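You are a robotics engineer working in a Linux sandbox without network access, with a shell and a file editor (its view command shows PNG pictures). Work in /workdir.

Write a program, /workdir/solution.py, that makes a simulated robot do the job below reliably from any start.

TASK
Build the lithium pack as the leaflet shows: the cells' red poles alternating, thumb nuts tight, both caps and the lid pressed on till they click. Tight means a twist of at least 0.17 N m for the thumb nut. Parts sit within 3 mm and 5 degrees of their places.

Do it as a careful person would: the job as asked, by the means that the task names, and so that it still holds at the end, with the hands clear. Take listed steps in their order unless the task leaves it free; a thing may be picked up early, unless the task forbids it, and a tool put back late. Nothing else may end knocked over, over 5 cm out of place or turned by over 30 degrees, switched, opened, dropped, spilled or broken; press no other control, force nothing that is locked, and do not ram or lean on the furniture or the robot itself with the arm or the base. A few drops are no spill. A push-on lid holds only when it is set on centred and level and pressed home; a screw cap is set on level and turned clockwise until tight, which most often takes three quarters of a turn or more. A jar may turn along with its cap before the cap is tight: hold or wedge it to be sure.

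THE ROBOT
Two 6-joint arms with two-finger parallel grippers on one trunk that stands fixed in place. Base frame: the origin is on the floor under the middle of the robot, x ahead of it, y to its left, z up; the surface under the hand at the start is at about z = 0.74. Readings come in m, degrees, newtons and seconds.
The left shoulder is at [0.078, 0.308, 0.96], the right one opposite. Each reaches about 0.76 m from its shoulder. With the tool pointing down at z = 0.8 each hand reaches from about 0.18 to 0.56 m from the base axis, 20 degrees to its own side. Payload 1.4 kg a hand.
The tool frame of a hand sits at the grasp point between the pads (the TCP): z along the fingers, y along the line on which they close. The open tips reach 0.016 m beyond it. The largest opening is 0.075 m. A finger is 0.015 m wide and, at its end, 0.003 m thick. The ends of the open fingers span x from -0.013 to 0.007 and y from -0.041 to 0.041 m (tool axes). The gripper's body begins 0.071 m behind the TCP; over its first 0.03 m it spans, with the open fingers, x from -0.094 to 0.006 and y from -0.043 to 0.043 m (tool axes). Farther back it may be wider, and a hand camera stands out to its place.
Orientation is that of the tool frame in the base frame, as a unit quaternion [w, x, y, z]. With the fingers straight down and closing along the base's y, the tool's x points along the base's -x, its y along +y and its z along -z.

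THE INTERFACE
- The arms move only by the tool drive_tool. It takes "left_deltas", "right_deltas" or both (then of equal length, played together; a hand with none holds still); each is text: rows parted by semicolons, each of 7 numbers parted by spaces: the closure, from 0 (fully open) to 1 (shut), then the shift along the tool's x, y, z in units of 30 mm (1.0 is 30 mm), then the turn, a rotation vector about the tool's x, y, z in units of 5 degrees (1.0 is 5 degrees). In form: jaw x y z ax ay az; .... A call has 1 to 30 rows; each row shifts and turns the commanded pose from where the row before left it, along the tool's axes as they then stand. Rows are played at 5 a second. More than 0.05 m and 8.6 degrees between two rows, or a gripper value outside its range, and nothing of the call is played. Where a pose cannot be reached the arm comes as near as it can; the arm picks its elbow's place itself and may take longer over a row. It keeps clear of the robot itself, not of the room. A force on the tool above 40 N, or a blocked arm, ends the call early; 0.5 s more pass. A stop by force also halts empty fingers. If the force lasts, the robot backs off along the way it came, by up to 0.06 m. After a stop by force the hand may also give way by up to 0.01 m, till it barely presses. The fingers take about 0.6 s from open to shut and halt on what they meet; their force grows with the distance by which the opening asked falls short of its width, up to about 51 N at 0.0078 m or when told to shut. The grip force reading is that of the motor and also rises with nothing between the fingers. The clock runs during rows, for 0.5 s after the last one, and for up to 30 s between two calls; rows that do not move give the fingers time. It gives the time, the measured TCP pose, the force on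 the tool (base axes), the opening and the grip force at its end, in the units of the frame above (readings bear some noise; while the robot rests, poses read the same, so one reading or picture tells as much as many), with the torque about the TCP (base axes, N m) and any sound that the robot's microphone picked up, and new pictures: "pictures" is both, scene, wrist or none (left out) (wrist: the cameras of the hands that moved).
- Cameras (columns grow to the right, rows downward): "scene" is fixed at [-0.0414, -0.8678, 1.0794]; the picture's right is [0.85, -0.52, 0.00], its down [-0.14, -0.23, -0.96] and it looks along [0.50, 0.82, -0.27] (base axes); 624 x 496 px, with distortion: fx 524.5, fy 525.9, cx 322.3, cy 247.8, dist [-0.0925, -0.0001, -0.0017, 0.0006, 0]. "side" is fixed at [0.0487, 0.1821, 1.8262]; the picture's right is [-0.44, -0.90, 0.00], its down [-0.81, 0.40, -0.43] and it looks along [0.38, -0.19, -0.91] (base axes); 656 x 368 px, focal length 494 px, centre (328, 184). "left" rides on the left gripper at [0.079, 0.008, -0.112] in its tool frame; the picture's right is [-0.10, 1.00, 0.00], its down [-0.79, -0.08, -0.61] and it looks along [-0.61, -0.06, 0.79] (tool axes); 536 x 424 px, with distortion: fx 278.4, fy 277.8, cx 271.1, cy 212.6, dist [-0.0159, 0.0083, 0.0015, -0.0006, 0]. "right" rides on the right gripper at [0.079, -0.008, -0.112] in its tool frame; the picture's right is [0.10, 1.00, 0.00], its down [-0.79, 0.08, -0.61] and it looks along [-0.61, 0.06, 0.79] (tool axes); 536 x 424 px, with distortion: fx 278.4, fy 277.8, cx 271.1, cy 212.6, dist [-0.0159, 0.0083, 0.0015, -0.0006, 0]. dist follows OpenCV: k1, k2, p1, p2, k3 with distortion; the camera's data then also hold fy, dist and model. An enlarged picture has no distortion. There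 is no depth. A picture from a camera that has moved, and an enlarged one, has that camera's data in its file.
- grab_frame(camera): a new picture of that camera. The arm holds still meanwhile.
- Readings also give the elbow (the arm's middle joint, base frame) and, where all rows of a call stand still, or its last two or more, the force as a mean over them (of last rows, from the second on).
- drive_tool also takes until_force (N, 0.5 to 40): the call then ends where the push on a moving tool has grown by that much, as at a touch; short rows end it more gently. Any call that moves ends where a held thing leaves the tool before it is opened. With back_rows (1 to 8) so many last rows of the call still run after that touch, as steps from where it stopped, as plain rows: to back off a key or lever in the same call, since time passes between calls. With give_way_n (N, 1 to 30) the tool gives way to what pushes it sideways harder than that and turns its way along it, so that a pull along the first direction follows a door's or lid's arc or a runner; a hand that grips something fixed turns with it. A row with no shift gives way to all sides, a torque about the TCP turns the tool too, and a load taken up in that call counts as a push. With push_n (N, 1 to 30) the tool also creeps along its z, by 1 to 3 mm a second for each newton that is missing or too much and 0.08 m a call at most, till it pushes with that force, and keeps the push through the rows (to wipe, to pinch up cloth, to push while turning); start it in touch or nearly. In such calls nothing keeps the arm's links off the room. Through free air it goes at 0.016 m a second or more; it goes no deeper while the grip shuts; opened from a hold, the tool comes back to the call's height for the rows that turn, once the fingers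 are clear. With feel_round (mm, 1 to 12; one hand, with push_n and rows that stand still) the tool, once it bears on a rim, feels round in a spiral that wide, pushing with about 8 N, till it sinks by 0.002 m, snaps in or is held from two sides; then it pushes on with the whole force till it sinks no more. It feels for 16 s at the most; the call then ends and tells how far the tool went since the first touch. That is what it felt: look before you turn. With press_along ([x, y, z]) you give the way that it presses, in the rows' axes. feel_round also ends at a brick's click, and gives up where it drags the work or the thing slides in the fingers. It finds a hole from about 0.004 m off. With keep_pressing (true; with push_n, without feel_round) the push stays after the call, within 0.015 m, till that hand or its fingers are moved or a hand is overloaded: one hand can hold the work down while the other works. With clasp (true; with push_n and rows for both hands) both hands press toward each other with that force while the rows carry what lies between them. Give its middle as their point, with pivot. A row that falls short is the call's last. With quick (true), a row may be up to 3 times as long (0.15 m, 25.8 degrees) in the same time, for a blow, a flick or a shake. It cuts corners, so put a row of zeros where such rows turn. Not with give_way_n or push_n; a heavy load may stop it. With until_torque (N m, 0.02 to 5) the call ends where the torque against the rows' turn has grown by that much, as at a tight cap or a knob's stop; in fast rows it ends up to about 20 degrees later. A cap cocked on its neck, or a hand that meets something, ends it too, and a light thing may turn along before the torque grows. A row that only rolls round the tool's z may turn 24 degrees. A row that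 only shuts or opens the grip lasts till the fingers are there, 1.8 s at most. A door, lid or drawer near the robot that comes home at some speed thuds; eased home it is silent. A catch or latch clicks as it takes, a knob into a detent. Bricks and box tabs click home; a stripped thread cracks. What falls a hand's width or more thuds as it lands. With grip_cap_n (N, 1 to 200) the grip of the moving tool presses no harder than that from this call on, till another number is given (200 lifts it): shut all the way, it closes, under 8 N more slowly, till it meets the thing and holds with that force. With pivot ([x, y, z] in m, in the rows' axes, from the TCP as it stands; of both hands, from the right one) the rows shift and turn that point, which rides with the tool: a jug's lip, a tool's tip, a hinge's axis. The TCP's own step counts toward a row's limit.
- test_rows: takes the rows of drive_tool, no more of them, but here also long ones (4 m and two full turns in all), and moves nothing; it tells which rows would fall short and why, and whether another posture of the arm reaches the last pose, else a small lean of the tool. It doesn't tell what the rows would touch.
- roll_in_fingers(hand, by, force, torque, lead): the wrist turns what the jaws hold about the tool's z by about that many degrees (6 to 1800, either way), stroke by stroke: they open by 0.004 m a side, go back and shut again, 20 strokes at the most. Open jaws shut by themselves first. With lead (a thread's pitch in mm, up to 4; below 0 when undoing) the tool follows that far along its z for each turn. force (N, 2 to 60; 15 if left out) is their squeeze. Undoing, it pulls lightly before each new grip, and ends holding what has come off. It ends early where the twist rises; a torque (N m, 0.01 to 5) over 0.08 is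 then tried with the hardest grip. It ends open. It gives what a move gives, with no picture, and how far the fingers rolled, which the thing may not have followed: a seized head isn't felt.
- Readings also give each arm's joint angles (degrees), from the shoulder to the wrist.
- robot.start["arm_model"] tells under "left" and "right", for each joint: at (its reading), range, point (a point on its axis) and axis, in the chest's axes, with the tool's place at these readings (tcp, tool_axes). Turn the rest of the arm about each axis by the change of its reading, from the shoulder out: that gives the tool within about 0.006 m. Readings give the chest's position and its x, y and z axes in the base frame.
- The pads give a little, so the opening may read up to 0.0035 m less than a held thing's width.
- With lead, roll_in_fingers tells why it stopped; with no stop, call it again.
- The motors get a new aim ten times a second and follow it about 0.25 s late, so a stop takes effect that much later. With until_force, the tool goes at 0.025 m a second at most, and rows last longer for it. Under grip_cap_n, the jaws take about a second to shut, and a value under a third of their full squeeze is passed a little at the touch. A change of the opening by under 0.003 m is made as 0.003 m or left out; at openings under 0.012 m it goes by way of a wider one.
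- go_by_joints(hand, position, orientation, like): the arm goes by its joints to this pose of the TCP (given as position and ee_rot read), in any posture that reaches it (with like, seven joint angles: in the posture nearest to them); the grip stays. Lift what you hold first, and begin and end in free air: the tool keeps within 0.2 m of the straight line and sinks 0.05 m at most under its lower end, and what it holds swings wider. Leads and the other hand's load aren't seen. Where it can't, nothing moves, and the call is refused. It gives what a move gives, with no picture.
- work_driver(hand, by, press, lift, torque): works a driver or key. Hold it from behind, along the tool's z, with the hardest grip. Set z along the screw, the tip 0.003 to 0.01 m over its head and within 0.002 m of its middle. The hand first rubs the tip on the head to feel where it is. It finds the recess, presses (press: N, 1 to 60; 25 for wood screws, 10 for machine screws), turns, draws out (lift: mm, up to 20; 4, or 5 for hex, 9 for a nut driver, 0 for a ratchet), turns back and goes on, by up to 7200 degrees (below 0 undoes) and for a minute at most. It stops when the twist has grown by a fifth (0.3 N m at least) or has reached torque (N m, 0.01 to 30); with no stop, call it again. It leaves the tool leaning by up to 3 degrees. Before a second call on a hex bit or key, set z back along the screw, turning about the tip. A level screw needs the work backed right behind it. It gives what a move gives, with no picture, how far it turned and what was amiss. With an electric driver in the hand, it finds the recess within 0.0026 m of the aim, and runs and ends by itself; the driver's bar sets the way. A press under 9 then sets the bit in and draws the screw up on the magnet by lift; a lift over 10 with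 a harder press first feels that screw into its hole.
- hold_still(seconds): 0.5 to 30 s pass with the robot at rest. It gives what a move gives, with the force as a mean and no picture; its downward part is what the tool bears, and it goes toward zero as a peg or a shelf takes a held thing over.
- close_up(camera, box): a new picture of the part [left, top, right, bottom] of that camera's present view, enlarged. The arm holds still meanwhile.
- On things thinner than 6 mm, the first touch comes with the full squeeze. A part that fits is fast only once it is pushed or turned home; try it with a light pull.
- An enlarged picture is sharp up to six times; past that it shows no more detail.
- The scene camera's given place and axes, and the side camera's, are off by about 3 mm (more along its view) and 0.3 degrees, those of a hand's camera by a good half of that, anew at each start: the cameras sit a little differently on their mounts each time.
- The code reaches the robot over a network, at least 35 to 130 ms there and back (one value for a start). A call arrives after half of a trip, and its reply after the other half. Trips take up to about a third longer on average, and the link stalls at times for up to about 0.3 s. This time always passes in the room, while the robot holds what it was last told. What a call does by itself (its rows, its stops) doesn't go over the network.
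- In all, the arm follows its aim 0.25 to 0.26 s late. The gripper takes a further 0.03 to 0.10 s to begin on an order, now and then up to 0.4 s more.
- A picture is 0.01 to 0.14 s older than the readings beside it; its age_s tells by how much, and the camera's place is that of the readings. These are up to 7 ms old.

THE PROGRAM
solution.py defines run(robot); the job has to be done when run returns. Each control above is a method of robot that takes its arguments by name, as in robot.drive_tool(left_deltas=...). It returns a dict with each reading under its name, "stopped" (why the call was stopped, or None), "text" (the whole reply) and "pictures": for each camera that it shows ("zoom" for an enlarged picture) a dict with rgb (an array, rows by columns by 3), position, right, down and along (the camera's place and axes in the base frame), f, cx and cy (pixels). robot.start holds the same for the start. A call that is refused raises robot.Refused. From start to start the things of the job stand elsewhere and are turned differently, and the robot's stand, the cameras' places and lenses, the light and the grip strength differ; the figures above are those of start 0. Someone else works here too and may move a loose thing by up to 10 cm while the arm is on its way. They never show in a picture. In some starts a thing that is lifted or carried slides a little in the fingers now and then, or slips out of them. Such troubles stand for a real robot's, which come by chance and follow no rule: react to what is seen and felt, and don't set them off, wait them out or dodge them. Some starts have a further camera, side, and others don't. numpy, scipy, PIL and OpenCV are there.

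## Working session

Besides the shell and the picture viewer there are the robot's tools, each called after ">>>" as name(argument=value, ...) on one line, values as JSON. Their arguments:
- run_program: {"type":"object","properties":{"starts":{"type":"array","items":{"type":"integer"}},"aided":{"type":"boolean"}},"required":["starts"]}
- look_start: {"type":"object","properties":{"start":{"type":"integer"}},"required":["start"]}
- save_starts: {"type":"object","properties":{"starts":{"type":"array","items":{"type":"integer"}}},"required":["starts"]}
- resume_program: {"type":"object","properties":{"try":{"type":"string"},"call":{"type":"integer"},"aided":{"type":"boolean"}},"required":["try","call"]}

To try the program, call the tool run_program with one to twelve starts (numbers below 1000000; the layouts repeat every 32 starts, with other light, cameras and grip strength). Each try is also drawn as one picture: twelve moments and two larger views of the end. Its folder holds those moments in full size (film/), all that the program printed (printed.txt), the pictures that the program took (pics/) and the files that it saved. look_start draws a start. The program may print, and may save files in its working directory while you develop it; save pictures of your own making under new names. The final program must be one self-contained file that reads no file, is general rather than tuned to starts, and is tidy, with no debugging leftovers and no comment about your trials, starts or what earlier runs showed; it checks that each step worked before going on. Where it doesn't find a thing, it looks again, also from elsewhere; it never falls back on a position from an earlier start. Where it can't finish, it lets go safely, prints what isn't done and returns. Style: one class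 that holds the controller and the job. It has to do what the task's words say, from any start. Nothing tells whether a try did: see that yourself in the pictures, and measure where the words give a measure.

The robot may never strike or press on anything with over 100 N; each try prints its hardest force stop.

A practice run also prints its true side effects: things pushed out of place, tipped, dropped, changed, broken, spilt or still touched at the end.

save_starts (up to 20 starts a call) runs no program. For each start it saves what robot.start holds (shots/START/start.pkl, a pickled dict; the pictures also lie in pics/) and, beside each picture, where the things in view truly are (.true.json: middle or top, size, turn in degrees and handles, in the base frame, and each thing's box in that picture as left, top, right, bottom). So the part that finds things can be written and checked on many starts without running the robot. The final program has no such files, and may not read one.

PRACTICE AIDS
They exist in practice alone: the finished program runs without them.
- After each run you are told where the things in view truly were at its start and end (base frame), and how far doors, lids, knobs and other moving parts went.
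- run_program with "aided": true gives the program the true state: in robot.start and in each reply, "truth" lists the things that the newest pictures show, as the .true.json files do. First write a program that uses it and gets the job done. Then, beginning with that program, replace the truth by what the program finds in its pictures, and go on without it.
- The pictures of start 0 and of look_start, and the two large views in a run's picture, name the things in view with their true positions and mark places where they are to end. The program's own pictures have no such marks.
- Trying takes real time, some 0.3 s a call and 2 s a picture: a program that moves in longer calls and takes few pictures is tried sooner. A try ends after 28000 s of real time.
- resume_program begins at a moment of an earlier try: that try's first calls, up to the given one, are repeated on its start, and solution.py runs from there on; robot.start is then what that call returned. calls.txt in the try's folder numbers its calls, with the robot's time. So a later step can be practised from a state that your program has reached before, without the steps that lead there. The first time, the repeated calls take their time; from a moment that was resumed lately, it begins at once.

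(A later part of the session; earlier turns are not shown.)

```bash
cd /workdir; sed -n 250,489p src/60_class.py
```

```text
        close = found & (abs(error) < 0.9 + 0.2 * MM * view.lens[0] / seen[:, 2])
        telling = np.square(slope[:, :3] / norm(slope[:, :3], axis=1)[:, None]) * marks.sharp[:, None]
        return Record(pose=guess @ motion(step), information=blur @ information, pull=blur @ pull, count=marks.sharp.sum(),
                      quality=close[marks.sharp].mean(), weakest=((close @ telling + 1) / (telling.sum(0) + 1)).min())

    def hidden(self, view, thing, in_front, paints=range(len(PAINTS))):
        """The pixels that the gripper and the other things' paints take up (all of them, or just those before the thing)."""
        others = self.others(thing) + [self.body]
        first = [thing] + self.riders(thing) if in_front else []
        scene = render(view.lens, view.whole, self.items(view, first + others), 0.5)
        taken = self.widen((scene.owner >= len(first)) & np.isin(scene.paint, paints), 1).repeat(2, 0).repeat(2, 1)
        return view.blocked | taken[:view.whole[1][1], :view.whole[1][0]]

    def track(self, view, thing):
        """Looks for a known thing where it should be, then round about.  True if seen, None if out of view."""
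        guess, rows = self.foresee(view.hand, thing)
        spread, points = rows @ self.covariance @ rows.T, self.surface(thing, self.riders(thing))
        _, covered, whole = agreement(view, points, guess, view.blocked)
        if covered < 0.15 * whole or covered < 60 or guess[2, 3] > 0.7:
            return None
        slack = (scatter(5, 5, 5, 5, 5, 5) if thing.parent in self.hands else
                 scatter(2, 2, 3, 2, 2, 3) if thing.parent else own_axes(thing.pose, scatter(7, 7, 0, 0, 0, 7)))
        slack[5, 5] *= thing.kind not in ROUND
        rim = norm(points[:, :2], axis=1).max()
        best = Record(merit=0.36)
        for added, doubt in ((0 * slack, 0), (slack, 0.12), (9 * slack, 0.2))[:2 + (thing.parent in self.hands)]:
            wide, step = 3 * spread + 0.015 * slack + added, np.zeros(6)
            reach = 2 * np.sqrt(np.diag(wide) @ np.repeat([1, rim**2], 3) / 2) * view.lens[0] / guess[2, 3]
            if reach > 12:
                hidden = self.hidden(view, thing, True)
                step = best_step(lambda steps: agreement(view, points, guess @ motion(steps), hidden)[0], wide)
            fit = self.align(view, thing, guess, wide, step, min(reach, 9))
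            if fit and fit.count >= 10:
                best = max(best, Record(merit=min(fit.weakest, fit.quality - 0.09) - doubt, fit=fit, added=added), key=attrgetter("merit"))
            elif not doubt:
                return None
            if best.merit > 0.5:
                break
        if hasattr(best, "fit"):
            surprise = solve(np.eye(6) + best.fit.information @ spread, best.fit.pull)
            if surprise @ spread @ surprise > 30:
                self.loosen(thing, np.maximum(slack, best.added))
            self.correct(rows, best.fit)
            thing.misses = 0
            view.seen.append(thing)
            return True
        _, covered, whole = agreement(view, points, guess, self.hidden(view, thing, True))
        return False if covered > 0.5 * whole and guess[2, 3] < 0.5 else None

    def register(self, view):
        """Where the camera's place is in doubt, finds it roughly by all that stands on the table."""
        sights = [(agreement(view, self.skins[t.kind], self.foresee(view.hand, t)[0], view.blocked)[1], t)
                  for t in self.others() if t.parent not in self.hands]
        sights = [t for covered, t in sorted(sights, key=lambda sight: -sight[0]) if covered > 50]
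        if len(sights) > 1:
            guess, rows = self.foresee(view.hand, sights[0])
            spread, points = rows @ self.covariance @ rows.T, self.surface(sights[0], sights[1:])
            if np.trace(spread[:3, :3]) > (5 * MM)**2:
                step = best_step(lambda steps: agreement(view, points, guess @ motion(steps), view.blocked)[0], 2 * spread, 700)
                information = inv(scatter(4, 4, 4, 1.5, 1.5, 1.5))
                self.correct(rows, Record(information=information, pull=information @ step))

    def track_fingers(self, view):
        """The open fingers show how the camera sits on the hand."""
        fingers = Record(name="fingers", kind="fingers", parent=view.hand, pose=np.eye(4), columns=None)
        guess, rows = self.foresee(view.hand, fingers)
        fit = self.align(view, fingers, guess, 3 * rows @ self.covariance @ rows.T, np.zeros(6), 9)
        if fit and fit.quality > 0.5:
            blur = inv(np.eye(6) + fit.information @ scatter(0.8, 0.8, 0.8, 1, 1, 1))
            self.correct(rows, Record(information=blur @ fit.information, pull=blur @ fit.pull))

    def discover(self, view, thing, farthest=0.82):
        """Searches the picture's unexplained part for a thing whose place is not known."""
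        paint, sign, radius = SIGNS[thing.kind]
        paint, pitch, last = PAINTS.index(paint), max(4, radius / 5) * MM, thing.pose
        spots = np.stack(np.meshgrid(np.arange(0.13, farthest, pitch), np.arange(-0.72, 0.72, pitch), TABLE + sign[2] * MM), -1)[:, :, 0]
        hidden = self.hidden(view, thing, False, [paint] if thing.lost else range(len(PAINTS)))
        seen = apply(inv(view.hand.camera), spots)
        shade, inside = pick(np.where(hidden, -1, view.shades), project(view.lens, seen))
        near = np.any([norm(spots[..., :2] - hand.base[:2], axis=2) < 0.71 for hand in self.hands], 0) & (norm(seen, axis=2) < 0.62)
        likeness = LIKENESS[shade, paint] * (inside & (shade >= 0) & near)
        patch = np.subtract(*(cv2.GaussianBlur(likeness, (0, 0), radius * MM / pitch * k) for k in (0.5, 1.6)))
        peaks = np.argwhere((patch > 0.15) & (patch == cv2.dilate(patch, np.ones((7, 7)))))
        for row, column in sorted(peaks, key=lambda peak: -patch[tuple(peak)])[:6]:
            finds = []
            for pose, spread in self.places(view, thing, spots[row, column], hidden):
                if thing in (self.case, self.rack) and np.cos(heading(pose) - heading(last)) < 0:
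                    pose = pose @ planar(0, 0, 0, np.pi)
                self.attach(thing, None, pose, spread)
                if thing is self.case:
                    self.face_case([view])
                guess, rows = self.foresee(view.hand, thing)
                fit = self.align(view, thing, guess, rows @ self.covariance @ rows.T, np.zeros(6), 9)
                if fit and fit.count >= 20 and fit.quality > 0.6 and self.stands_free(view, thing, fit):
                    finds.append(Record(cost=-fit.quality, pose=thing.pose, spread=spread, rows=rows, fit=fit))
            if finds:
                best = min(finds, key=by_cost)
                self.attach(thing, None, best.pose, best.spread)
                self.correct(best.rows, best.fit)
                for rider in self.riders(thing):
                    rider.known = True
                view.seen.append(thing)
                return True
        thing.pose, thing.known = last, False
        return False

    def places(self, view, thing, spot, hidden):
        """The poses at which a thing fills a patch seen towards a spot.  A lost part may rest in any way, also on other things."""
        _, sign, radius = SIGNS[thing.kind]
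        eye, points = view.hand.camera[:3, 3], self.surface(thing, self.riders(thing))
        decks = [other for other in self.others(thing) if thing.lost and other.kind in DECKS]
        for rest, deck in product(GRIPS[thing.kind].rests if thing.lost else [np.eye(4)], [None] + decks):
            middle = apply(rest, np.array([sign]) * MM)[0]
            level = self.world(deck)[2, 3] + DECKS[deck.kind] * MM if deck else TABLE
            origin, rest = rigid(eye + (spot - eye) * (eye[2] - level - middle[2]) / (eye[2] - spot[2])), rigid(-middle) @ rest
            if deck and apart(thing.kind, origin @ rest, deck.kind, self.world(deck)) > MM:
                continue
            ground = scatter(0, 0, 4, 6, 6, 0) if deck else ON_TABLE
            roam = scatter(radius / 2, radius / 2, 0, 0, 0, 120 * (thing.kind not in ROUND or abs(rest[2, 2]) < 0.5)) + ground * bool(deck)
            seen = inv(view.hand.camera) @ origin
            step = motion(best_step(lambda steps: agreement(view, points, seen @ motion(steps) @ rest, hidden)[0], roam, 900))
            merit, covered, whole = agreement(view, points, seen @ step @ rest, hidden)
            if covered > 0.6 * whole and merit > 0.15 * covered:
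                for yaw in (0, np.pi)[:1 + (abs(rest[2, 2]) < 0.5)]:
                    pose = origin @ step @ planar(0, 0, 0, yaw) @ rest
                    yield pose, own_axes(pose, scatter(15, 15, 0, 0, 0, 15) + ground)

    def stands_free(self, view, thing, fit):
        """A small part has bare table round it, which its drawing on the leaflet has not."""
        if thing.kind not in SMALL:
            return True
        middle = planar(*footprint(thing.kind, view.hand.camera @ fit.pose)[0], TABLE, np.arange(40) * 9 * DEG)
        ring = apply(inv(view.hand.camera) @ middle, np.array([[0.016, 0, 0], [0.022, 0, 0]]))
        shade, inside = pick(np.where(self.hidden(view, None, False), -1, view.shades), project(view.lens, ring))
        shade = shade[inside & (shade >= 0)]
        grounds = [0] if self.world(thing)[0, 3] > 0.53 else [0, PAINTS.index("white")]
        return fit.quality > 0.75 - 0.1 * thing.lost and (LIKENESS[shade][:, grounds].max(1).mean() > 0.65 if len(shade) > 15 else thing.lost)

    def forget(self, thing):
        """Gives up a thing's place; after the survey, a light part counts as lost and may have toppled."""
        thing.pose, thing.parent, thing.known = self.world(thing), None, False
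        thing.lost = thing.kind in TOPPLING and self.table is not None
        for seat in self.seats:
            if seat.part is thing:
                seat.part, seat.fast, seat.done = None, False, False

    def study(self, view, farthest=0.82):
        """Follows the known things in a picture and searches it for the missing ones."""
        self.prepare(view)
        self.register(view)
        for thing in self.things[::-1]:
            if thing.known and self.track(view, thing) is False and not any(rider in view.seen for rider in self.riders(thing)):
                thing.misses += 1
                if thing.misses > 1 and not thing.parent and (thing is not self.rack or self.riders(thing)):
                    self.forget(thing)
        for kind in STOCK:
            for thing in sorted(self.of_kind(kind), key=attrgetter("lost"), reverse=True):
                if not thing.known and not thing.parent and not self.discover(view, thing, farthest):
                    break
        return view

    def look(self, hand):
        """Takes and studies a picture.  How a lost part rests is told from an enlarged one."""
        view = self.study(self.take_picture(hand))
        for thing in [thing for thing in view.seen if thing.lost]:
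            pixels, size = project(view.lens, apply(self.foresee(hand, thing)[0], self.shapes[thing.kind].corners)), view.whole[1]
            half = size * np.clip(1.2 * (np.ptp(pixels, axis=0) / size).max(), 0.12, 0.5)
            middle = np.clip(pixels.mean(0), half, size - half)
            enlarged = self.take_picture(hand, np.r_[middle - half, middle + half])
            self.forget(thing)
            self.prepare(enlarged)
            thing.lost = not self.discover(enlarged, thing)
        return view

    def face_case(self, views):
        """Turns the case's model so that its marks lie where the pictures show them; True if they tell."""
        marks = self.skins["case"][self.skins["case"][:, 7] == PAINTS.index("red")]
        votes = np.zeros(2)
        for view in views:
            self.prepare(view)
            both = inv(view.hand.camera) @ self.case.pose @ planar(0, 0, 0, np.array([0, np.pi]))
            votes += agreement(view, marks, both, self.hidden(view, self.case, True))[0]
        if votes[1] > votes[0] + 15:
            self.case.pose = self.case.pose @ planar(0, 0, 0, np.pi)
            self.covariance[self.case.columns] *= np.tile([-1, -1, 1], 2)[:, None]
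            self.covariance[:, self.case.columns] *= np.tile([-1, -1, 1], 2)
        return abs(votes[0] - votes[1]) > 60

    def map_table(self, views):
        """The usable table top: from its near edge, where it gets bright, as far as things stand on it."""
        ahead = np.arange(0.12, 0.4, 0.002)
        spots = np.stack(np.meshgrid(ahead, np.linspace(-0.35, 0.35, 71), TABLE), -1)[:, :, 0]
        sums = np.zeros((2, len(ahead)))
        for view in views:
            self.prepare(view)
            light = (view.raw[..., 1] / view.hand.white[1]) * ~self.hidden(view, None, False)
            light, inside = pick(light, project(view.lens, apply(inv(view.hand.camera), spots)))
            sums += (np.minimum(light, 0.8) * inside).sum(0), (inside & (light > 0)).sum(0)
        light = np.where(sums[1] > 3, sums[0] / (sums[1] + 1e-9), 0.4)
        edge, sideways = ahead[6 + (light[6:] - light[:-6]).argmax()], [self.world(thing)[1, 3] for thing in self.others()]
        self.table = np.array([[max(edge + 0.01, 0.175), min(sideways)], [edge + 0.38, max(sideways)]])

    def survey(self):
        """Pictures the table from both hands, learns the arms' errors and finds all parts."""
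        views = []
        for hand in self.hands:
            self.park(hand)
        for hand in self.hands:
            for viewpoint in VIEWPOINTS:
                self.travel(hand, self.viewpoint(hand, *viewpoint))
                views.append(self.take_picture(hand))
            self.park(hand)
        self.make_out(views)
        return views

    def make_out(self, views):
        now = [hand.joints for hand in self.hands]
        for hand in self.hands:
            pixels = np.vstack([view.raw[:170:4, ::4].reshape(-1, 3) for view in views if view.hand is hand]).astype(float)
            pixels = pixels[pixels[:, 0] > pixels[:, 2]]
            hand.white = np.median(pixels[pixels.sum(1) > np.percentile(pixels.sum(1), 55)], 0)
        for x, spacer in zip((-0.055, 0, 0.055), self.of_kind("spacer")):
            spacer.parent, spacer.pose = self.rack, rigid((x, 0, 0.008))
        for _ in range(2):
            self.doubt_arms()
            for thing in self.things:
                thing.known &= thing.kind not in SMALL
                self.loosen(thing, scatter(0.5, 1, 0.3, 0.3, 0.7, 0.5) if thing.parent else scatter(8, 8, 0, 0, 0, 4) + ON_TABLE)
            for view in views:
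                self.prepare(view)
                self.track_fingers(view)
                self.study(view, farthest=0.56)
        for view in views:
            self.study(view)
        if self.case.known:
            self.face_case(views)
        self.map_table(views)
        for hand, joints in zip(self.hands, now):
            self.joints_now(hand, joints)
```

```bash
cd /workdir; cat src/70_motion.py src/75_plan.py
```

```text
    # ------------------------------------------------------------ moving

    @staticmethod
    def viewpoint(hand, x, y, z, yaw, tilt):
        return planar(x, y * hand.side, z, yaw * DEG * hand.side) @ rigid(turn=-tilt * DEG * Y) @ DOWN

    def reach(self, hand, poses):
        """The joint readings at which the tool truly has these poses."""
        joints = joints_for(hand.base, inv(self.stand(hand)) @ poses)
        return joints - self.bend(hand, joints - hand.errors[OFFSETS])

    def tool_at(self, hand, joints):
        return self.stand(hand) @ chain(hand.base, joints + self.bend(hand, joints))[..., 6, :, :]

    def note(self, hand, reply):
        hand.opening = reply[hand.name + "_opening"]
        self.clicked |= any(sound in str(reply.get("heard")) for sound in ("snap", "click"))
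        self.joints_now(hand, joints_for(hand.base, self.reading(reply, hand.name)))
        return reply

    def drive(self, hand, steps, **options):
        """Plays small motions of the commanded pose as rows.  A stop, or a row that falls short, sets the command adrift."""
        units = np.repeat([30 * MM, 5 * DEG], 3)
        for first in range(0, len(steps), 30):
            rows = ";".join(" ".join(f"{v:.5f}" for v in [hand.jaw, *(step / units)]) for step in steps[first:first + 30])
            reply = self.note(hand, self.robot.drive_tool(**{hand.name + "_deltas": rows}, **options))
            hand.adrift |= bool(reply["stopped"]) or "out of reach" in reply["text"]
            if reply["stopped"]:
                hand.wanted = hand.joints
                if options:
                    break
                raise RuntimeError(reply["stopped"])
            for step in steps[first:first + 30]:
                hand.aim = hand.aim @ motion(step)
        return reply

    def aims(self, hand, joints):
        """What to command for these joint angles, given what load and friction hold the soft joints back."""
        return np.clip(joints + hand.trim - self.loads(hand, joints)[1] / STIFFNESS, *FARTHEST_AIMS)

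    def anchor(self, hand):
        """Commands the wanted pose outright, so that the rows go on from a known one."""
        hand.trim, hand.adrift = np.zeros(6), False
        hand.aim = chain(hand.base, self.aims(hand, hand.wanted))[6]
        turn = Rotation.from_matrix(hand.aim[:3, :3]).as_quat()
        try:
            self.note(hand, self.robot.go_by_joints(hand=hand.name, position=hand.aim[:3, 3].tolist(),
                                                    orientation=np.roll(turn, 1).tolist(), like=list(hand.posture)))
        except self.robot.Refused:
            hand.aim = chain(hand.base, hand.joints)[6]

    def follow(self, hand, path, pace=0.04, **options):
        """Moves through joint angles at so many metres a row."""
        if hand.adrift:
            self.anchor(hand)
        path = np.atleast_2d(path)
        pace = np.broadcast_to(pace, len(path))
        fine = self.between(np.c_[np.vstack([joints_for(hand.base, hand.aim), self.aims(hand, path)]), np.r_[pace[0], pace]], 2 * DEG)
        poses = chain(hand.base, fine)[:, 6]
        turns = Rotation.from_matrix((inv(poses[:-1]) @ poses[1:])[:, :3, :3]).magnitude()
        rows = np.r_[0, np.cumsum(np.maximum(norm(np.diff(poses[:, :3, 3], axis=0), axis=1) / fine[1:, 6], turns / (8.2 * DEG)) + 1e-9)]
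        share = np.linspace(0, 1, int(1.25 * rows[-1]) + 2)[1:]
        share -= 0.24 * np.sin(2 * np.pi * share) / (2 * np.pi)
        poses = chain(hand.base, np.stack([np.interp(share * rows[-1], rows, column) for column in fine.T], 1))[:, 6]
        hand.wanted = path[-1]
        return self.drive(hand, [twist(step) for step in inv(np.r_[[hand.aim], poses[:-1]]) @ poses], **options)

    @staticmethod
    def between(corners, gap):
        """A line through joint angles, filled in."""
        return np.vstack([corners[:1]] + [np.linspace(a, b, int(abs(b - a).max() / gap) + 2)[1:] for a, b in zip(corners, corners[1:])])

    def clearance(self, tools, balls, skip=(), extra=()):
        """The least gap round balls that ride on the tool, at each of its poses."""
        points = apply(tools, balls[:, :3])
        gaps = points[..., 2] - TABLE + 3 * MM
        low, high = points.min((0, 1)) - 0.06, points.max((0, 1)) + 0.06
        for thing in self.others() + [self.body, *extra]:
            for dx, dy, z0, z1, x, y in BOXES[thing.kind] * (thing not in skip and thing.parent not in self.hands):
                pose, half = self.world(thing) @ rigid(np.array([x, y, (z0 + z1) / 2]) * MM), np.array([dx, dy, z1 - z0]) * MM / 2
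                extent = abs(pose[:3, :3]) @ half
                if (pose[:3, 3] + extent > low).all() and (pose[:3, 3] - extent < high).all():
                    out = abs((points - pose[:3, 3]) @ pose[:3, :3]) - half
                    gaps = np.minimum(gaps, norm(np.maximum(out, 0), axis=-1) + np.minimum(out.max(-1), 0))
        return (gaps - balls[:, 3]).min(-1)

    def route(self, hand, goal):
        """A clear way to the goal's joint angles, straight or over or round things, with the room along it."""
        ends, dice = np.array([hand.wanted, goal]), np.random.default_rng(0)
        balls, tools = hand_balls(hand.opening), self.tool_at(hand, ends)
        if hand.held:
            balls = np.vstack([balls, np.pad(apply(hand.held.pose, box_points(BOXES[hand.held.kind])), ((0, 0), (0, 1)))])
        room = self.clearance(tools, balls)
        inward = (hand.base - tools[:, :3, 3]) * [1, 1, 0]
        inward /= norm(inward, axis=1)[:, None]
        detours = [up * Z + back * inward for up, back in sorted(product((0, 0.02, 0.04, 0.07, 0.1, 0.14, 0.19), (0, 0.05, 0.1)), key=sum)]
        detours += [dice.normal(0.06 * Z, 0.05, (2, 3)) for _ in range(40)]
        ways = []
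        for detour in detours:
            vias = np.clip(self.reach(hand, rigid(detour) @ tools), *(LIMITS + [[3 * DEG], [-3 * DEG]]))
            path = self.between([ends[0], *vias, ends[1]], 1.5 * DEG)
            poses = self.tool_at(hand, path)
            away, gaps = norm(poses[:, None, :3, 3] - tools[:, :3, 3], axis=2), self.clearance(poses, balls)
            aside = norm(poses[:, None, :2, 3] - tools[:, :2, 3], axis=2)
            if (gaps > min(0.008, room.min() - 0.006)).all():
                ways.append(Record(path=path, gaps=gaps, cost=(np.minimum(0.028, (room - 0.003 + 0.1 * away + 0.3 * aside).min(1)) - gaps).max()))
                if ways[-1].cost < 0:
                    break
        if not ways:
            raise RuntimeError(f"no clear way for the {hand.name} hand")
        return min(ways, key=by_cost)

    def travel(self, hand, pose):
        """Goes through free air, slowly where things are near, and checks that the arm got there."""
        way = self.route(hand, np.clip(self.reach(hand, pose), *(LIMITS + [[DEG], [-DEG]])))
        hand.trim = np.zeros(6)
        self.follow(hand, way.path, np.clip(0.6 * way.gaps, 0.014, 0.03 if hand.held else 0.045))
        drift = twist(inv(chain(hand.base, hand.wanted)[6]) @ chain(hand.base, hand.joints)[6])
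        hand.adrift |= norm(drift[:3]) > 0.008 or norm(drift[3:]) > 3 * DEG
        if norm(drift[:3]) > 0.03:
            hand.wanted = hand.joints
            raise RuntimeError(f"the {hand.name} arm fell short")

    def above(self, hand, pose, height):
        """A pose raised by a height, or as far as the arm reaches."""
        poses = rigid(np.linspace(0, height, 12)[:, None] * Z) @ pose
        return poses[np.r_[leeway(self.reach(hand, poses[1:])) > 2 * DEG, False].argmin()]

    def glide(self, hand, pose, pace=0.012):
        """Goes straight to a pose."""
        start = self.tool_at(hand, hand.wanted)
        shares = np.linspace(0, 1, int(norm((pose - start)[:3, 3]) / 0.008) + 2)[1:]
        path = self.reach(hand, blend(start, pose, shares))
        if leeway(path[-1]) < -7 * DEG:
            raise RuntimeError(f"the {hand.name} arm does not reach")
        return self.follow(hand, path, pace)

    @staticmethod
    def near(hand, pose, slack, point):
        """Whether a frame on the tool lies within slack of where it would with the tool at a pose."""
        shift, turn = (hand.pose @ point - pose @ point)[:3, 3], twist(inv(pose) @ hand.pose)[3:]
        return norm(shift[:2]) < slack and abs(shift[2]) < slack + 1.5 * MM and norm(turn) < 0.6 * DEG + slack / 0.15

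    def settle(self, hand, pose, slack, point=np.eye(4), strain=2.5 * DEG):
        """Nudges the tool towards a pose until it is near."""
        for _ in range(5):
            if self.near(hand, pose, slack, point):
                return
            hand.trim = np.clip(hand.trim + 0.7 * (hand.wanted - hand.joints), -strain, strain)
            self.glide(hand, pose)

    def bear(self, hand, weight):
        """Stays in place while the hand takes up a weight, or presses down with a negative one."""
        hand.weight = weight
        return self.follow(hand, hand.wanted, 0.01)

    def relax(self, hand):
        """Takes the strain out of the arm where it is."""
        hand.wanted, hand.trim = hand.joints, np.zeros(6)
        self.bear(hand, 0.0)

    def set_jaws(self, hand, opening):
        hand.jaw = float(np.clip(1 - opening / WIDEST, 0, 1))
        return self.drive(hand, np.zeros((1, 6)))

    def park(self, hand):
        pose = self.viewpoint(hand, *PARKED)
        if norm(hand.pose[:3, 3] - pose[:3, 3]) > 0.03:
            self.travel(hand, pose)

    def employ(self, hand):
        """Gets the other hand out of this one's way."""
        self.park(self.hands[hand is self.hands[0]])

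    # ------------------------------------------------------------ planning

    def ease(self, hand, kind, poses, seated=False):
        """The cost of each turn and grasp on a kind at each pose; infinite where the arm cannot lift it there."""
        grip, screwing = GRIPS[kind], kind == "nut" and seated
        tools, balls = poses[..., None, None, :, :] @ grip.turns[:, None] @ grip.poses, hand_balls(opening_for(kind, grip.widths.max()))
        tilts, costs = np.arccos(np.clip(-tools[..., 2, 2], -1, 1)) / DEG, np.full(tools.shape[:-2], np.inf)
        fair = tilts < (5 if screwing else 62)
        fair[fair] = (tools[fair][:, 2] @ np.c_[balls[:, :3], np.ones(len(balls))].T - balls[:, 3]).min(1) > TABLE
        if fair.any():
            tools = tools[fair]
            outward = (tools[:, :3, 3] - hand.base) * [1, 1, 0]
            tools = rigid(outward * (4 + grip.weight / 2) * MM / norm(outward, axis=1)[:, None]) @ tools
            poses = [tools, raised(tools, grip.rise if seated else grip.bite + LIFT)]
            joints = self.reach(hand, np.array(poses + [tools @ planar(0, 0, 0, turn * DEG) for turn in (-45, 45) * screwing]))
            spare, stretch = leeway(joints).min(0), np.maximum(0, -joints[..., 2].min(0) / (15 * DEG) - 2.4)
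            effort = (tilts[fair] / 20)**4 + 3 * stretch**2 if seated else (tilts[fair] / 30)**2 + stretch**2
            costs[fair] = np.where(spare > 2 * DEG, effort + 2 * np.maximum(0, 1 - spare / (12 * DEG)), np.inf)
        return costs + grip.costs

    def options(self, hand, thing, pose, seated=False, skew=np.eye(4), skip=(), extra=()):
        """Like ease, for one pose, and with what stands round it.  A grasp that was tried there before costs more."""
        grip, costs = GRIPS[thing.kind], self.ease(hand, thing.kind, pose @ skew, seated)
        for width in set(grip.widths):
            turn, grasp = np.nonzero(np.isfinite(costs) & (grip.widths == width))
            if len(turn):
                tools = pose @ skew @ grip.turns[turn] @ grip.poses[grasp]
                gaps, sight = (self.clearance(tools, balls, (thing, *skip), extra)
                               for balls in (hand_balls(opening_for(thing.kind, width, skew)), SIGHT))
                tries = sum(abs((tools - tool) * [1, 1, 1, 25]).max((1, 2)) < 0.3 for tool in self.tried)
                costs[turn, grasp] += np.where(gaps > (0 if seated else 2 * MM),
                                               3 * np.maximum(0, 1 - gaps / 0.008) + 8 * (sight < 0) + 2 * tries, np.inf)
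        return costs

    def takes(self, thing, skip=(), extra=()):
        """Each hand's costs of taking a thing, with the least skew that brings it into reach."""
        grip = GRIPS[thing.kind]
        if thing.parent in self.hands:
            return [np.where((hand is thing.parent) & (np.arange(len(grip.poses)) == thing.grasp), 0, np.inf)[None] for hand in self.hands], np.eye(4)
        found = []
        for skew in grip.skews if thing.parent is None else grip.skews[:1]:
            costs = [self.options(hand, thing, self.world(thing), thing.parent is self.case, skew, skip, extra) for hand in self.hands]
            found.append((np.min(costs) + 20 * norm(twist(skew)[3:] * [2, 2, 1]), costs, skew))
            if np.isfinite(found[0][0]):
                break
        return min(found, key=lambda option: option[0])[1:]

    def goal(self, seat):
        """A seat's pose in the case; small parts go where the cells' studs really are."""
        if seat.kind not in SMALL:
            return seat.pose
        studs = np.vstack([apply(other.part.pose, STUDS) for other in self.seats if other.kind == "cell"])
        holes = apply(seat.pose, np.outer((-0.025, 0.025) if seat.kind == "bar" else (0,), X))
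        studs = studs[norm(holes[:, None] - studs, axis=2).argmin(1)]
        x, y, _ = studs[-1] - studs[0]
        return planar(*studs.mean(0)[:2], seat.pose[2, 3], np.arctan2(y, x))

    @staticmethod
    def transfer(hand, thing, takes, puts, spot=None, skew=np.eye(4)):
        """The cheapest way of carrying a thing in one grasp, from the costs of taking and of putting it."""
        grip, costs = GRIPS[thing.kind], takes.min(0) + puts.min(0)
        grasp = costs.argmin()
        take, put = (grip.turns[end[:, grasp].argmin()] @ grip.poses[grasp] for end in (takes, puts))
        return Record(cost=costs[grasp], hand=hand, thing=thing, spot=spot, skew=skew, grasp=grasp, take=take, put=put)

    def on_table(self, kind, poses):
        middle, edges = footprint(kind, poses)
        return ((middle - abs(edges).sum(-1) > self.table[0]) & (middle + abs(edges).sum(-1) < self.table[1])).all(-1)

    def free_spots(self, thing, keep_off):
        """Poses for a thing on the bare table; for one that is not upright, in all its rests."""
        grip, dice = GRIPS[thing.kind], self.dice
        rests = grip.rests[:1 if self.world(thing)[2, 2] > 0.9 else None]
        spots = planar(*dice.uniform(*self.table, (20000, 2)).T, TABLE, dice.uniform(-np.pi, np.pi, 20000)) @ dice.choice(rests, 20000)
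        spots = spots[self.on_table(thing.kind, spots)]
        for kind, pose, margin in [*keep_off, *((t.kind, self.world(t), 0.065 if t is self.case else 0.022) for t in self.others(thing))]:
            spots = spots[apart(thing.kind, spots, kind, pose) > margin]
        return spots[:30000 * len(rests) // len(grip.turns) // len(grip.poses)]

    def relay(self, thing, onward=None, keep_off=()):
        """A transfer to a free spot from which the thing can be taken on, at the onward costs by hand and grasp.

        A toppled thing may need further relays until it is upright."""
        grip, start, spots = GRIPS[thing.kind], self.world(thing), self.free_spots(thing, keep_off)
        onward = [costs.min(0) for costs in onward] if onward else [np.where(grip.poses[:, 2, 2] < -0.8, 0, np.inf)] * 2
        takes, skew = self.takes(thing)
        if np.isinf(takes).all() or not len(spots):
            return Record(cost=np.inf)

        def cheapest(theres, ends):
            return np.min([(there + end).min(-1) for there, end in zip(theres, ends)], 0)

        easy = [self.ease(hand, thing.kind, spots).min(1) for hand in self.hands]
        for _ in range(2 * (start[2, 2] < 0.9)):
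            further = RELAY + cheapest(easy, onward)[:, None]
            onward = [np.minimum(end, (there + further).min(0)) for there, end in zip(easy, onward)]
        detour, moves = RELAY + 8 * norm(spots[:, :3, 3] - start[:3, 3], axis=1), []
        costs = cheapest(easy, [take.min(0) for take in takes]) + cheapest(easy, onward) + detour
        for k in costs.argsort()[:min(12, np.isfinite(costs).sum())]:
            there = [self.options(hand, thing, spots[k]) for hand in self.hands]
            moves.append(min((self.transfer(hand, thing, *ends, spots[k], skew) for hand, *ends in zip(self.hands, takes, there)), key=by_cost))
            moves[-1].cost += cheapest([costs.min(0) for costs in there], onward) + detour[k]
        return min(moves, key=by_cost, default=Record(cost=np.inf))

    def loose(self, kind=None):
        return [t for t in self.others() if t.kind in GRIPS and t is not self.case and kind in (None, t.kind)
                and not any(seat.part is t and seat.done for seat in self.seats)]

    def plan(self, seat):
        """The next transfer towards filling a seat: straight to it, by way of the table, or of a thing that is in the way."""
        parts = [seat.part] if seat.part else self.loose(seat.kind)
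        if not parts:
            return None
        puts = [self.options(hand, parts[0], self.case.pose @ self.goal(seat), True) for hand in self.hands]
        moves = [self.transfer(hand, part, self.options(hand, part, self.world(part), part.parent is self.case), put)
                 for part in parts for hand, put in zip(self.hands, puts)]
        if seat.part:
            return min((move for move in moves if np.isfinite(move.cost)), key=by_cost, default=None)
        if min(map(by_cost, moves)) > RELAY + 5:
            moves += [self.relay(part, puts) for part in parts]
        for part, other in product(parts, self.loose()):
            if np.isinf(min(map(by_cost, moves))) and other.parent is None and other is not part and np.isfinite(self.takes(part, [other])[0]).any():
                start = self.world(part)
                inward = min((hand.base * [1, 1, 0] - start[:3, 3] * [1, 1, 0] for hand in self.hands), key=norm)
                moves.append(self.relay(other, keep_off=[(part.kind, rigid(share * inward) @ start, 0.08) for share in (0, 0.15, 0.3)]))
        best = min(moves, key=by_cost)
        return best if np.isfinite(best.cost) else None

    def convenience(self, poses, margin):
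        """What it costs to build the pack with the case at each of these poses, or by a margin farther off."""
        total, radii, left = 0, np.arange(0.15, 0.72, 0.0075), self.hands[0]
        for kind in dict.fromkeys(seat.kind for seat in self.seats if not seat.done):
            seats, yaws = [seat for seat in self.seats if seat.kind == kind], np.arange(0, 360 / len(GRIPS[kind].turns), 7.5) * DEG
            grid = planar(left.base[0] + radii[:, None], left.base[1], TABLE + seats[0].pose[2, 3], yaws + 0 * radii[:, None])
            table = np.minimum(self.ease(left, kind, grid, True).min((2, 3)), 100)
            far = [np.mean([np.isinf(self.ease(hand, kind, self.world(part))).all() for part in self.loose(kind)] or [0]) for hand in self.hands]
            for seat in seats:
                goals, costs = poses @ seat.pose, []
                for hand, share in zip(self.hands, far):
                    x, y = (goals[:, :2, 3] - hand.base[:2]).T
                    rows = np.minimum(np.searchsorted(radii, np.hypot(x, y) + margin), len(radii) - 1)
                    columns = (heading(goals) - np.arctan2(y, x)) // (7.5 * DEG) + [[0], [1]]
                    costs.append(table[rows, columns.astype(int) % len(yaws)].max(0) + RELAY * share)
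                total += np.min(costs, 0) * (not seat.done)
        return total

    def plan_case(self):
        """A slide of the case to where the hands reach all its seats, with what stands in its way; None if it may stay."""
        start, shares = self.case.pose, np.linspace(0, 1, 9)
        steps = np.array(list(product(np.arange(-14, 5) * 0.015, np.arange(-20, 21) * 0.015, np.arange(-12, 13) * 7.5 * DEG)))
        poses = planar(*(start[:2, 3] + steps[:, :2]).T, start[2, 3], heading(start) + steps[:, 2])
        fitting = self.on_table("case", poses) & steps.any(1)
        steps, poses = steps[fitting], poses[fitting]
        stay, *costs = self.convenience(np.r_[[start], poses], np.r_[0.002, np.full(len(poses), 0.010)])
        costs = np.array(costs) + 2 * RELAY + 60 * norm(steps[:, :2], axis=1) + 6 * abs(steps[:, 2])
        ways = np.array([start[0, 3], start[1, 3], heading(start)]) + steps[:, None] * shares[:, None]
        ways = planar(ways[..., 0], ways[..., 1], start[2, 3], ways[..., 2])
        standing = [thing for thing in self.others(self.case) if thing.parent is None]
        gaps = np.array([apart("case", ways, thing.kind, thing.pose) for thing in standing])
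        blocking = (gaps[..., 1:] < np.minimum(0.015, gaps[..., :1] - MM)).any(2) | (gaps[..., -1] < np.minimum(0.025, gaps[..., 0] - MM))
        costs += np.array([{"rack": 1000, "lid": 2 * RELAY}.get(thing.kind, RELAY) for thing in standing]) @ blocking
        takes = [self.options(hand, self.case, start) for hand in self.hands]
        for k in costs.argsort()[:min(200, (costs < stay).sum())]:
            along = [take + self.ease(hand, "case", ways[k]).max(0) for hand, take in zip(self.hands, takes)]
            move = min((self.transfer(hand, self.case, both, both, ways[k]) for hand, both in zip(self.hands, along)), key=by_cost)
            if np.isfinite(move.cost):
                move.blockers = [thing for thing, blocks in zip(standing, blocking[:, k]) if blocks]
                return move
        return None
```

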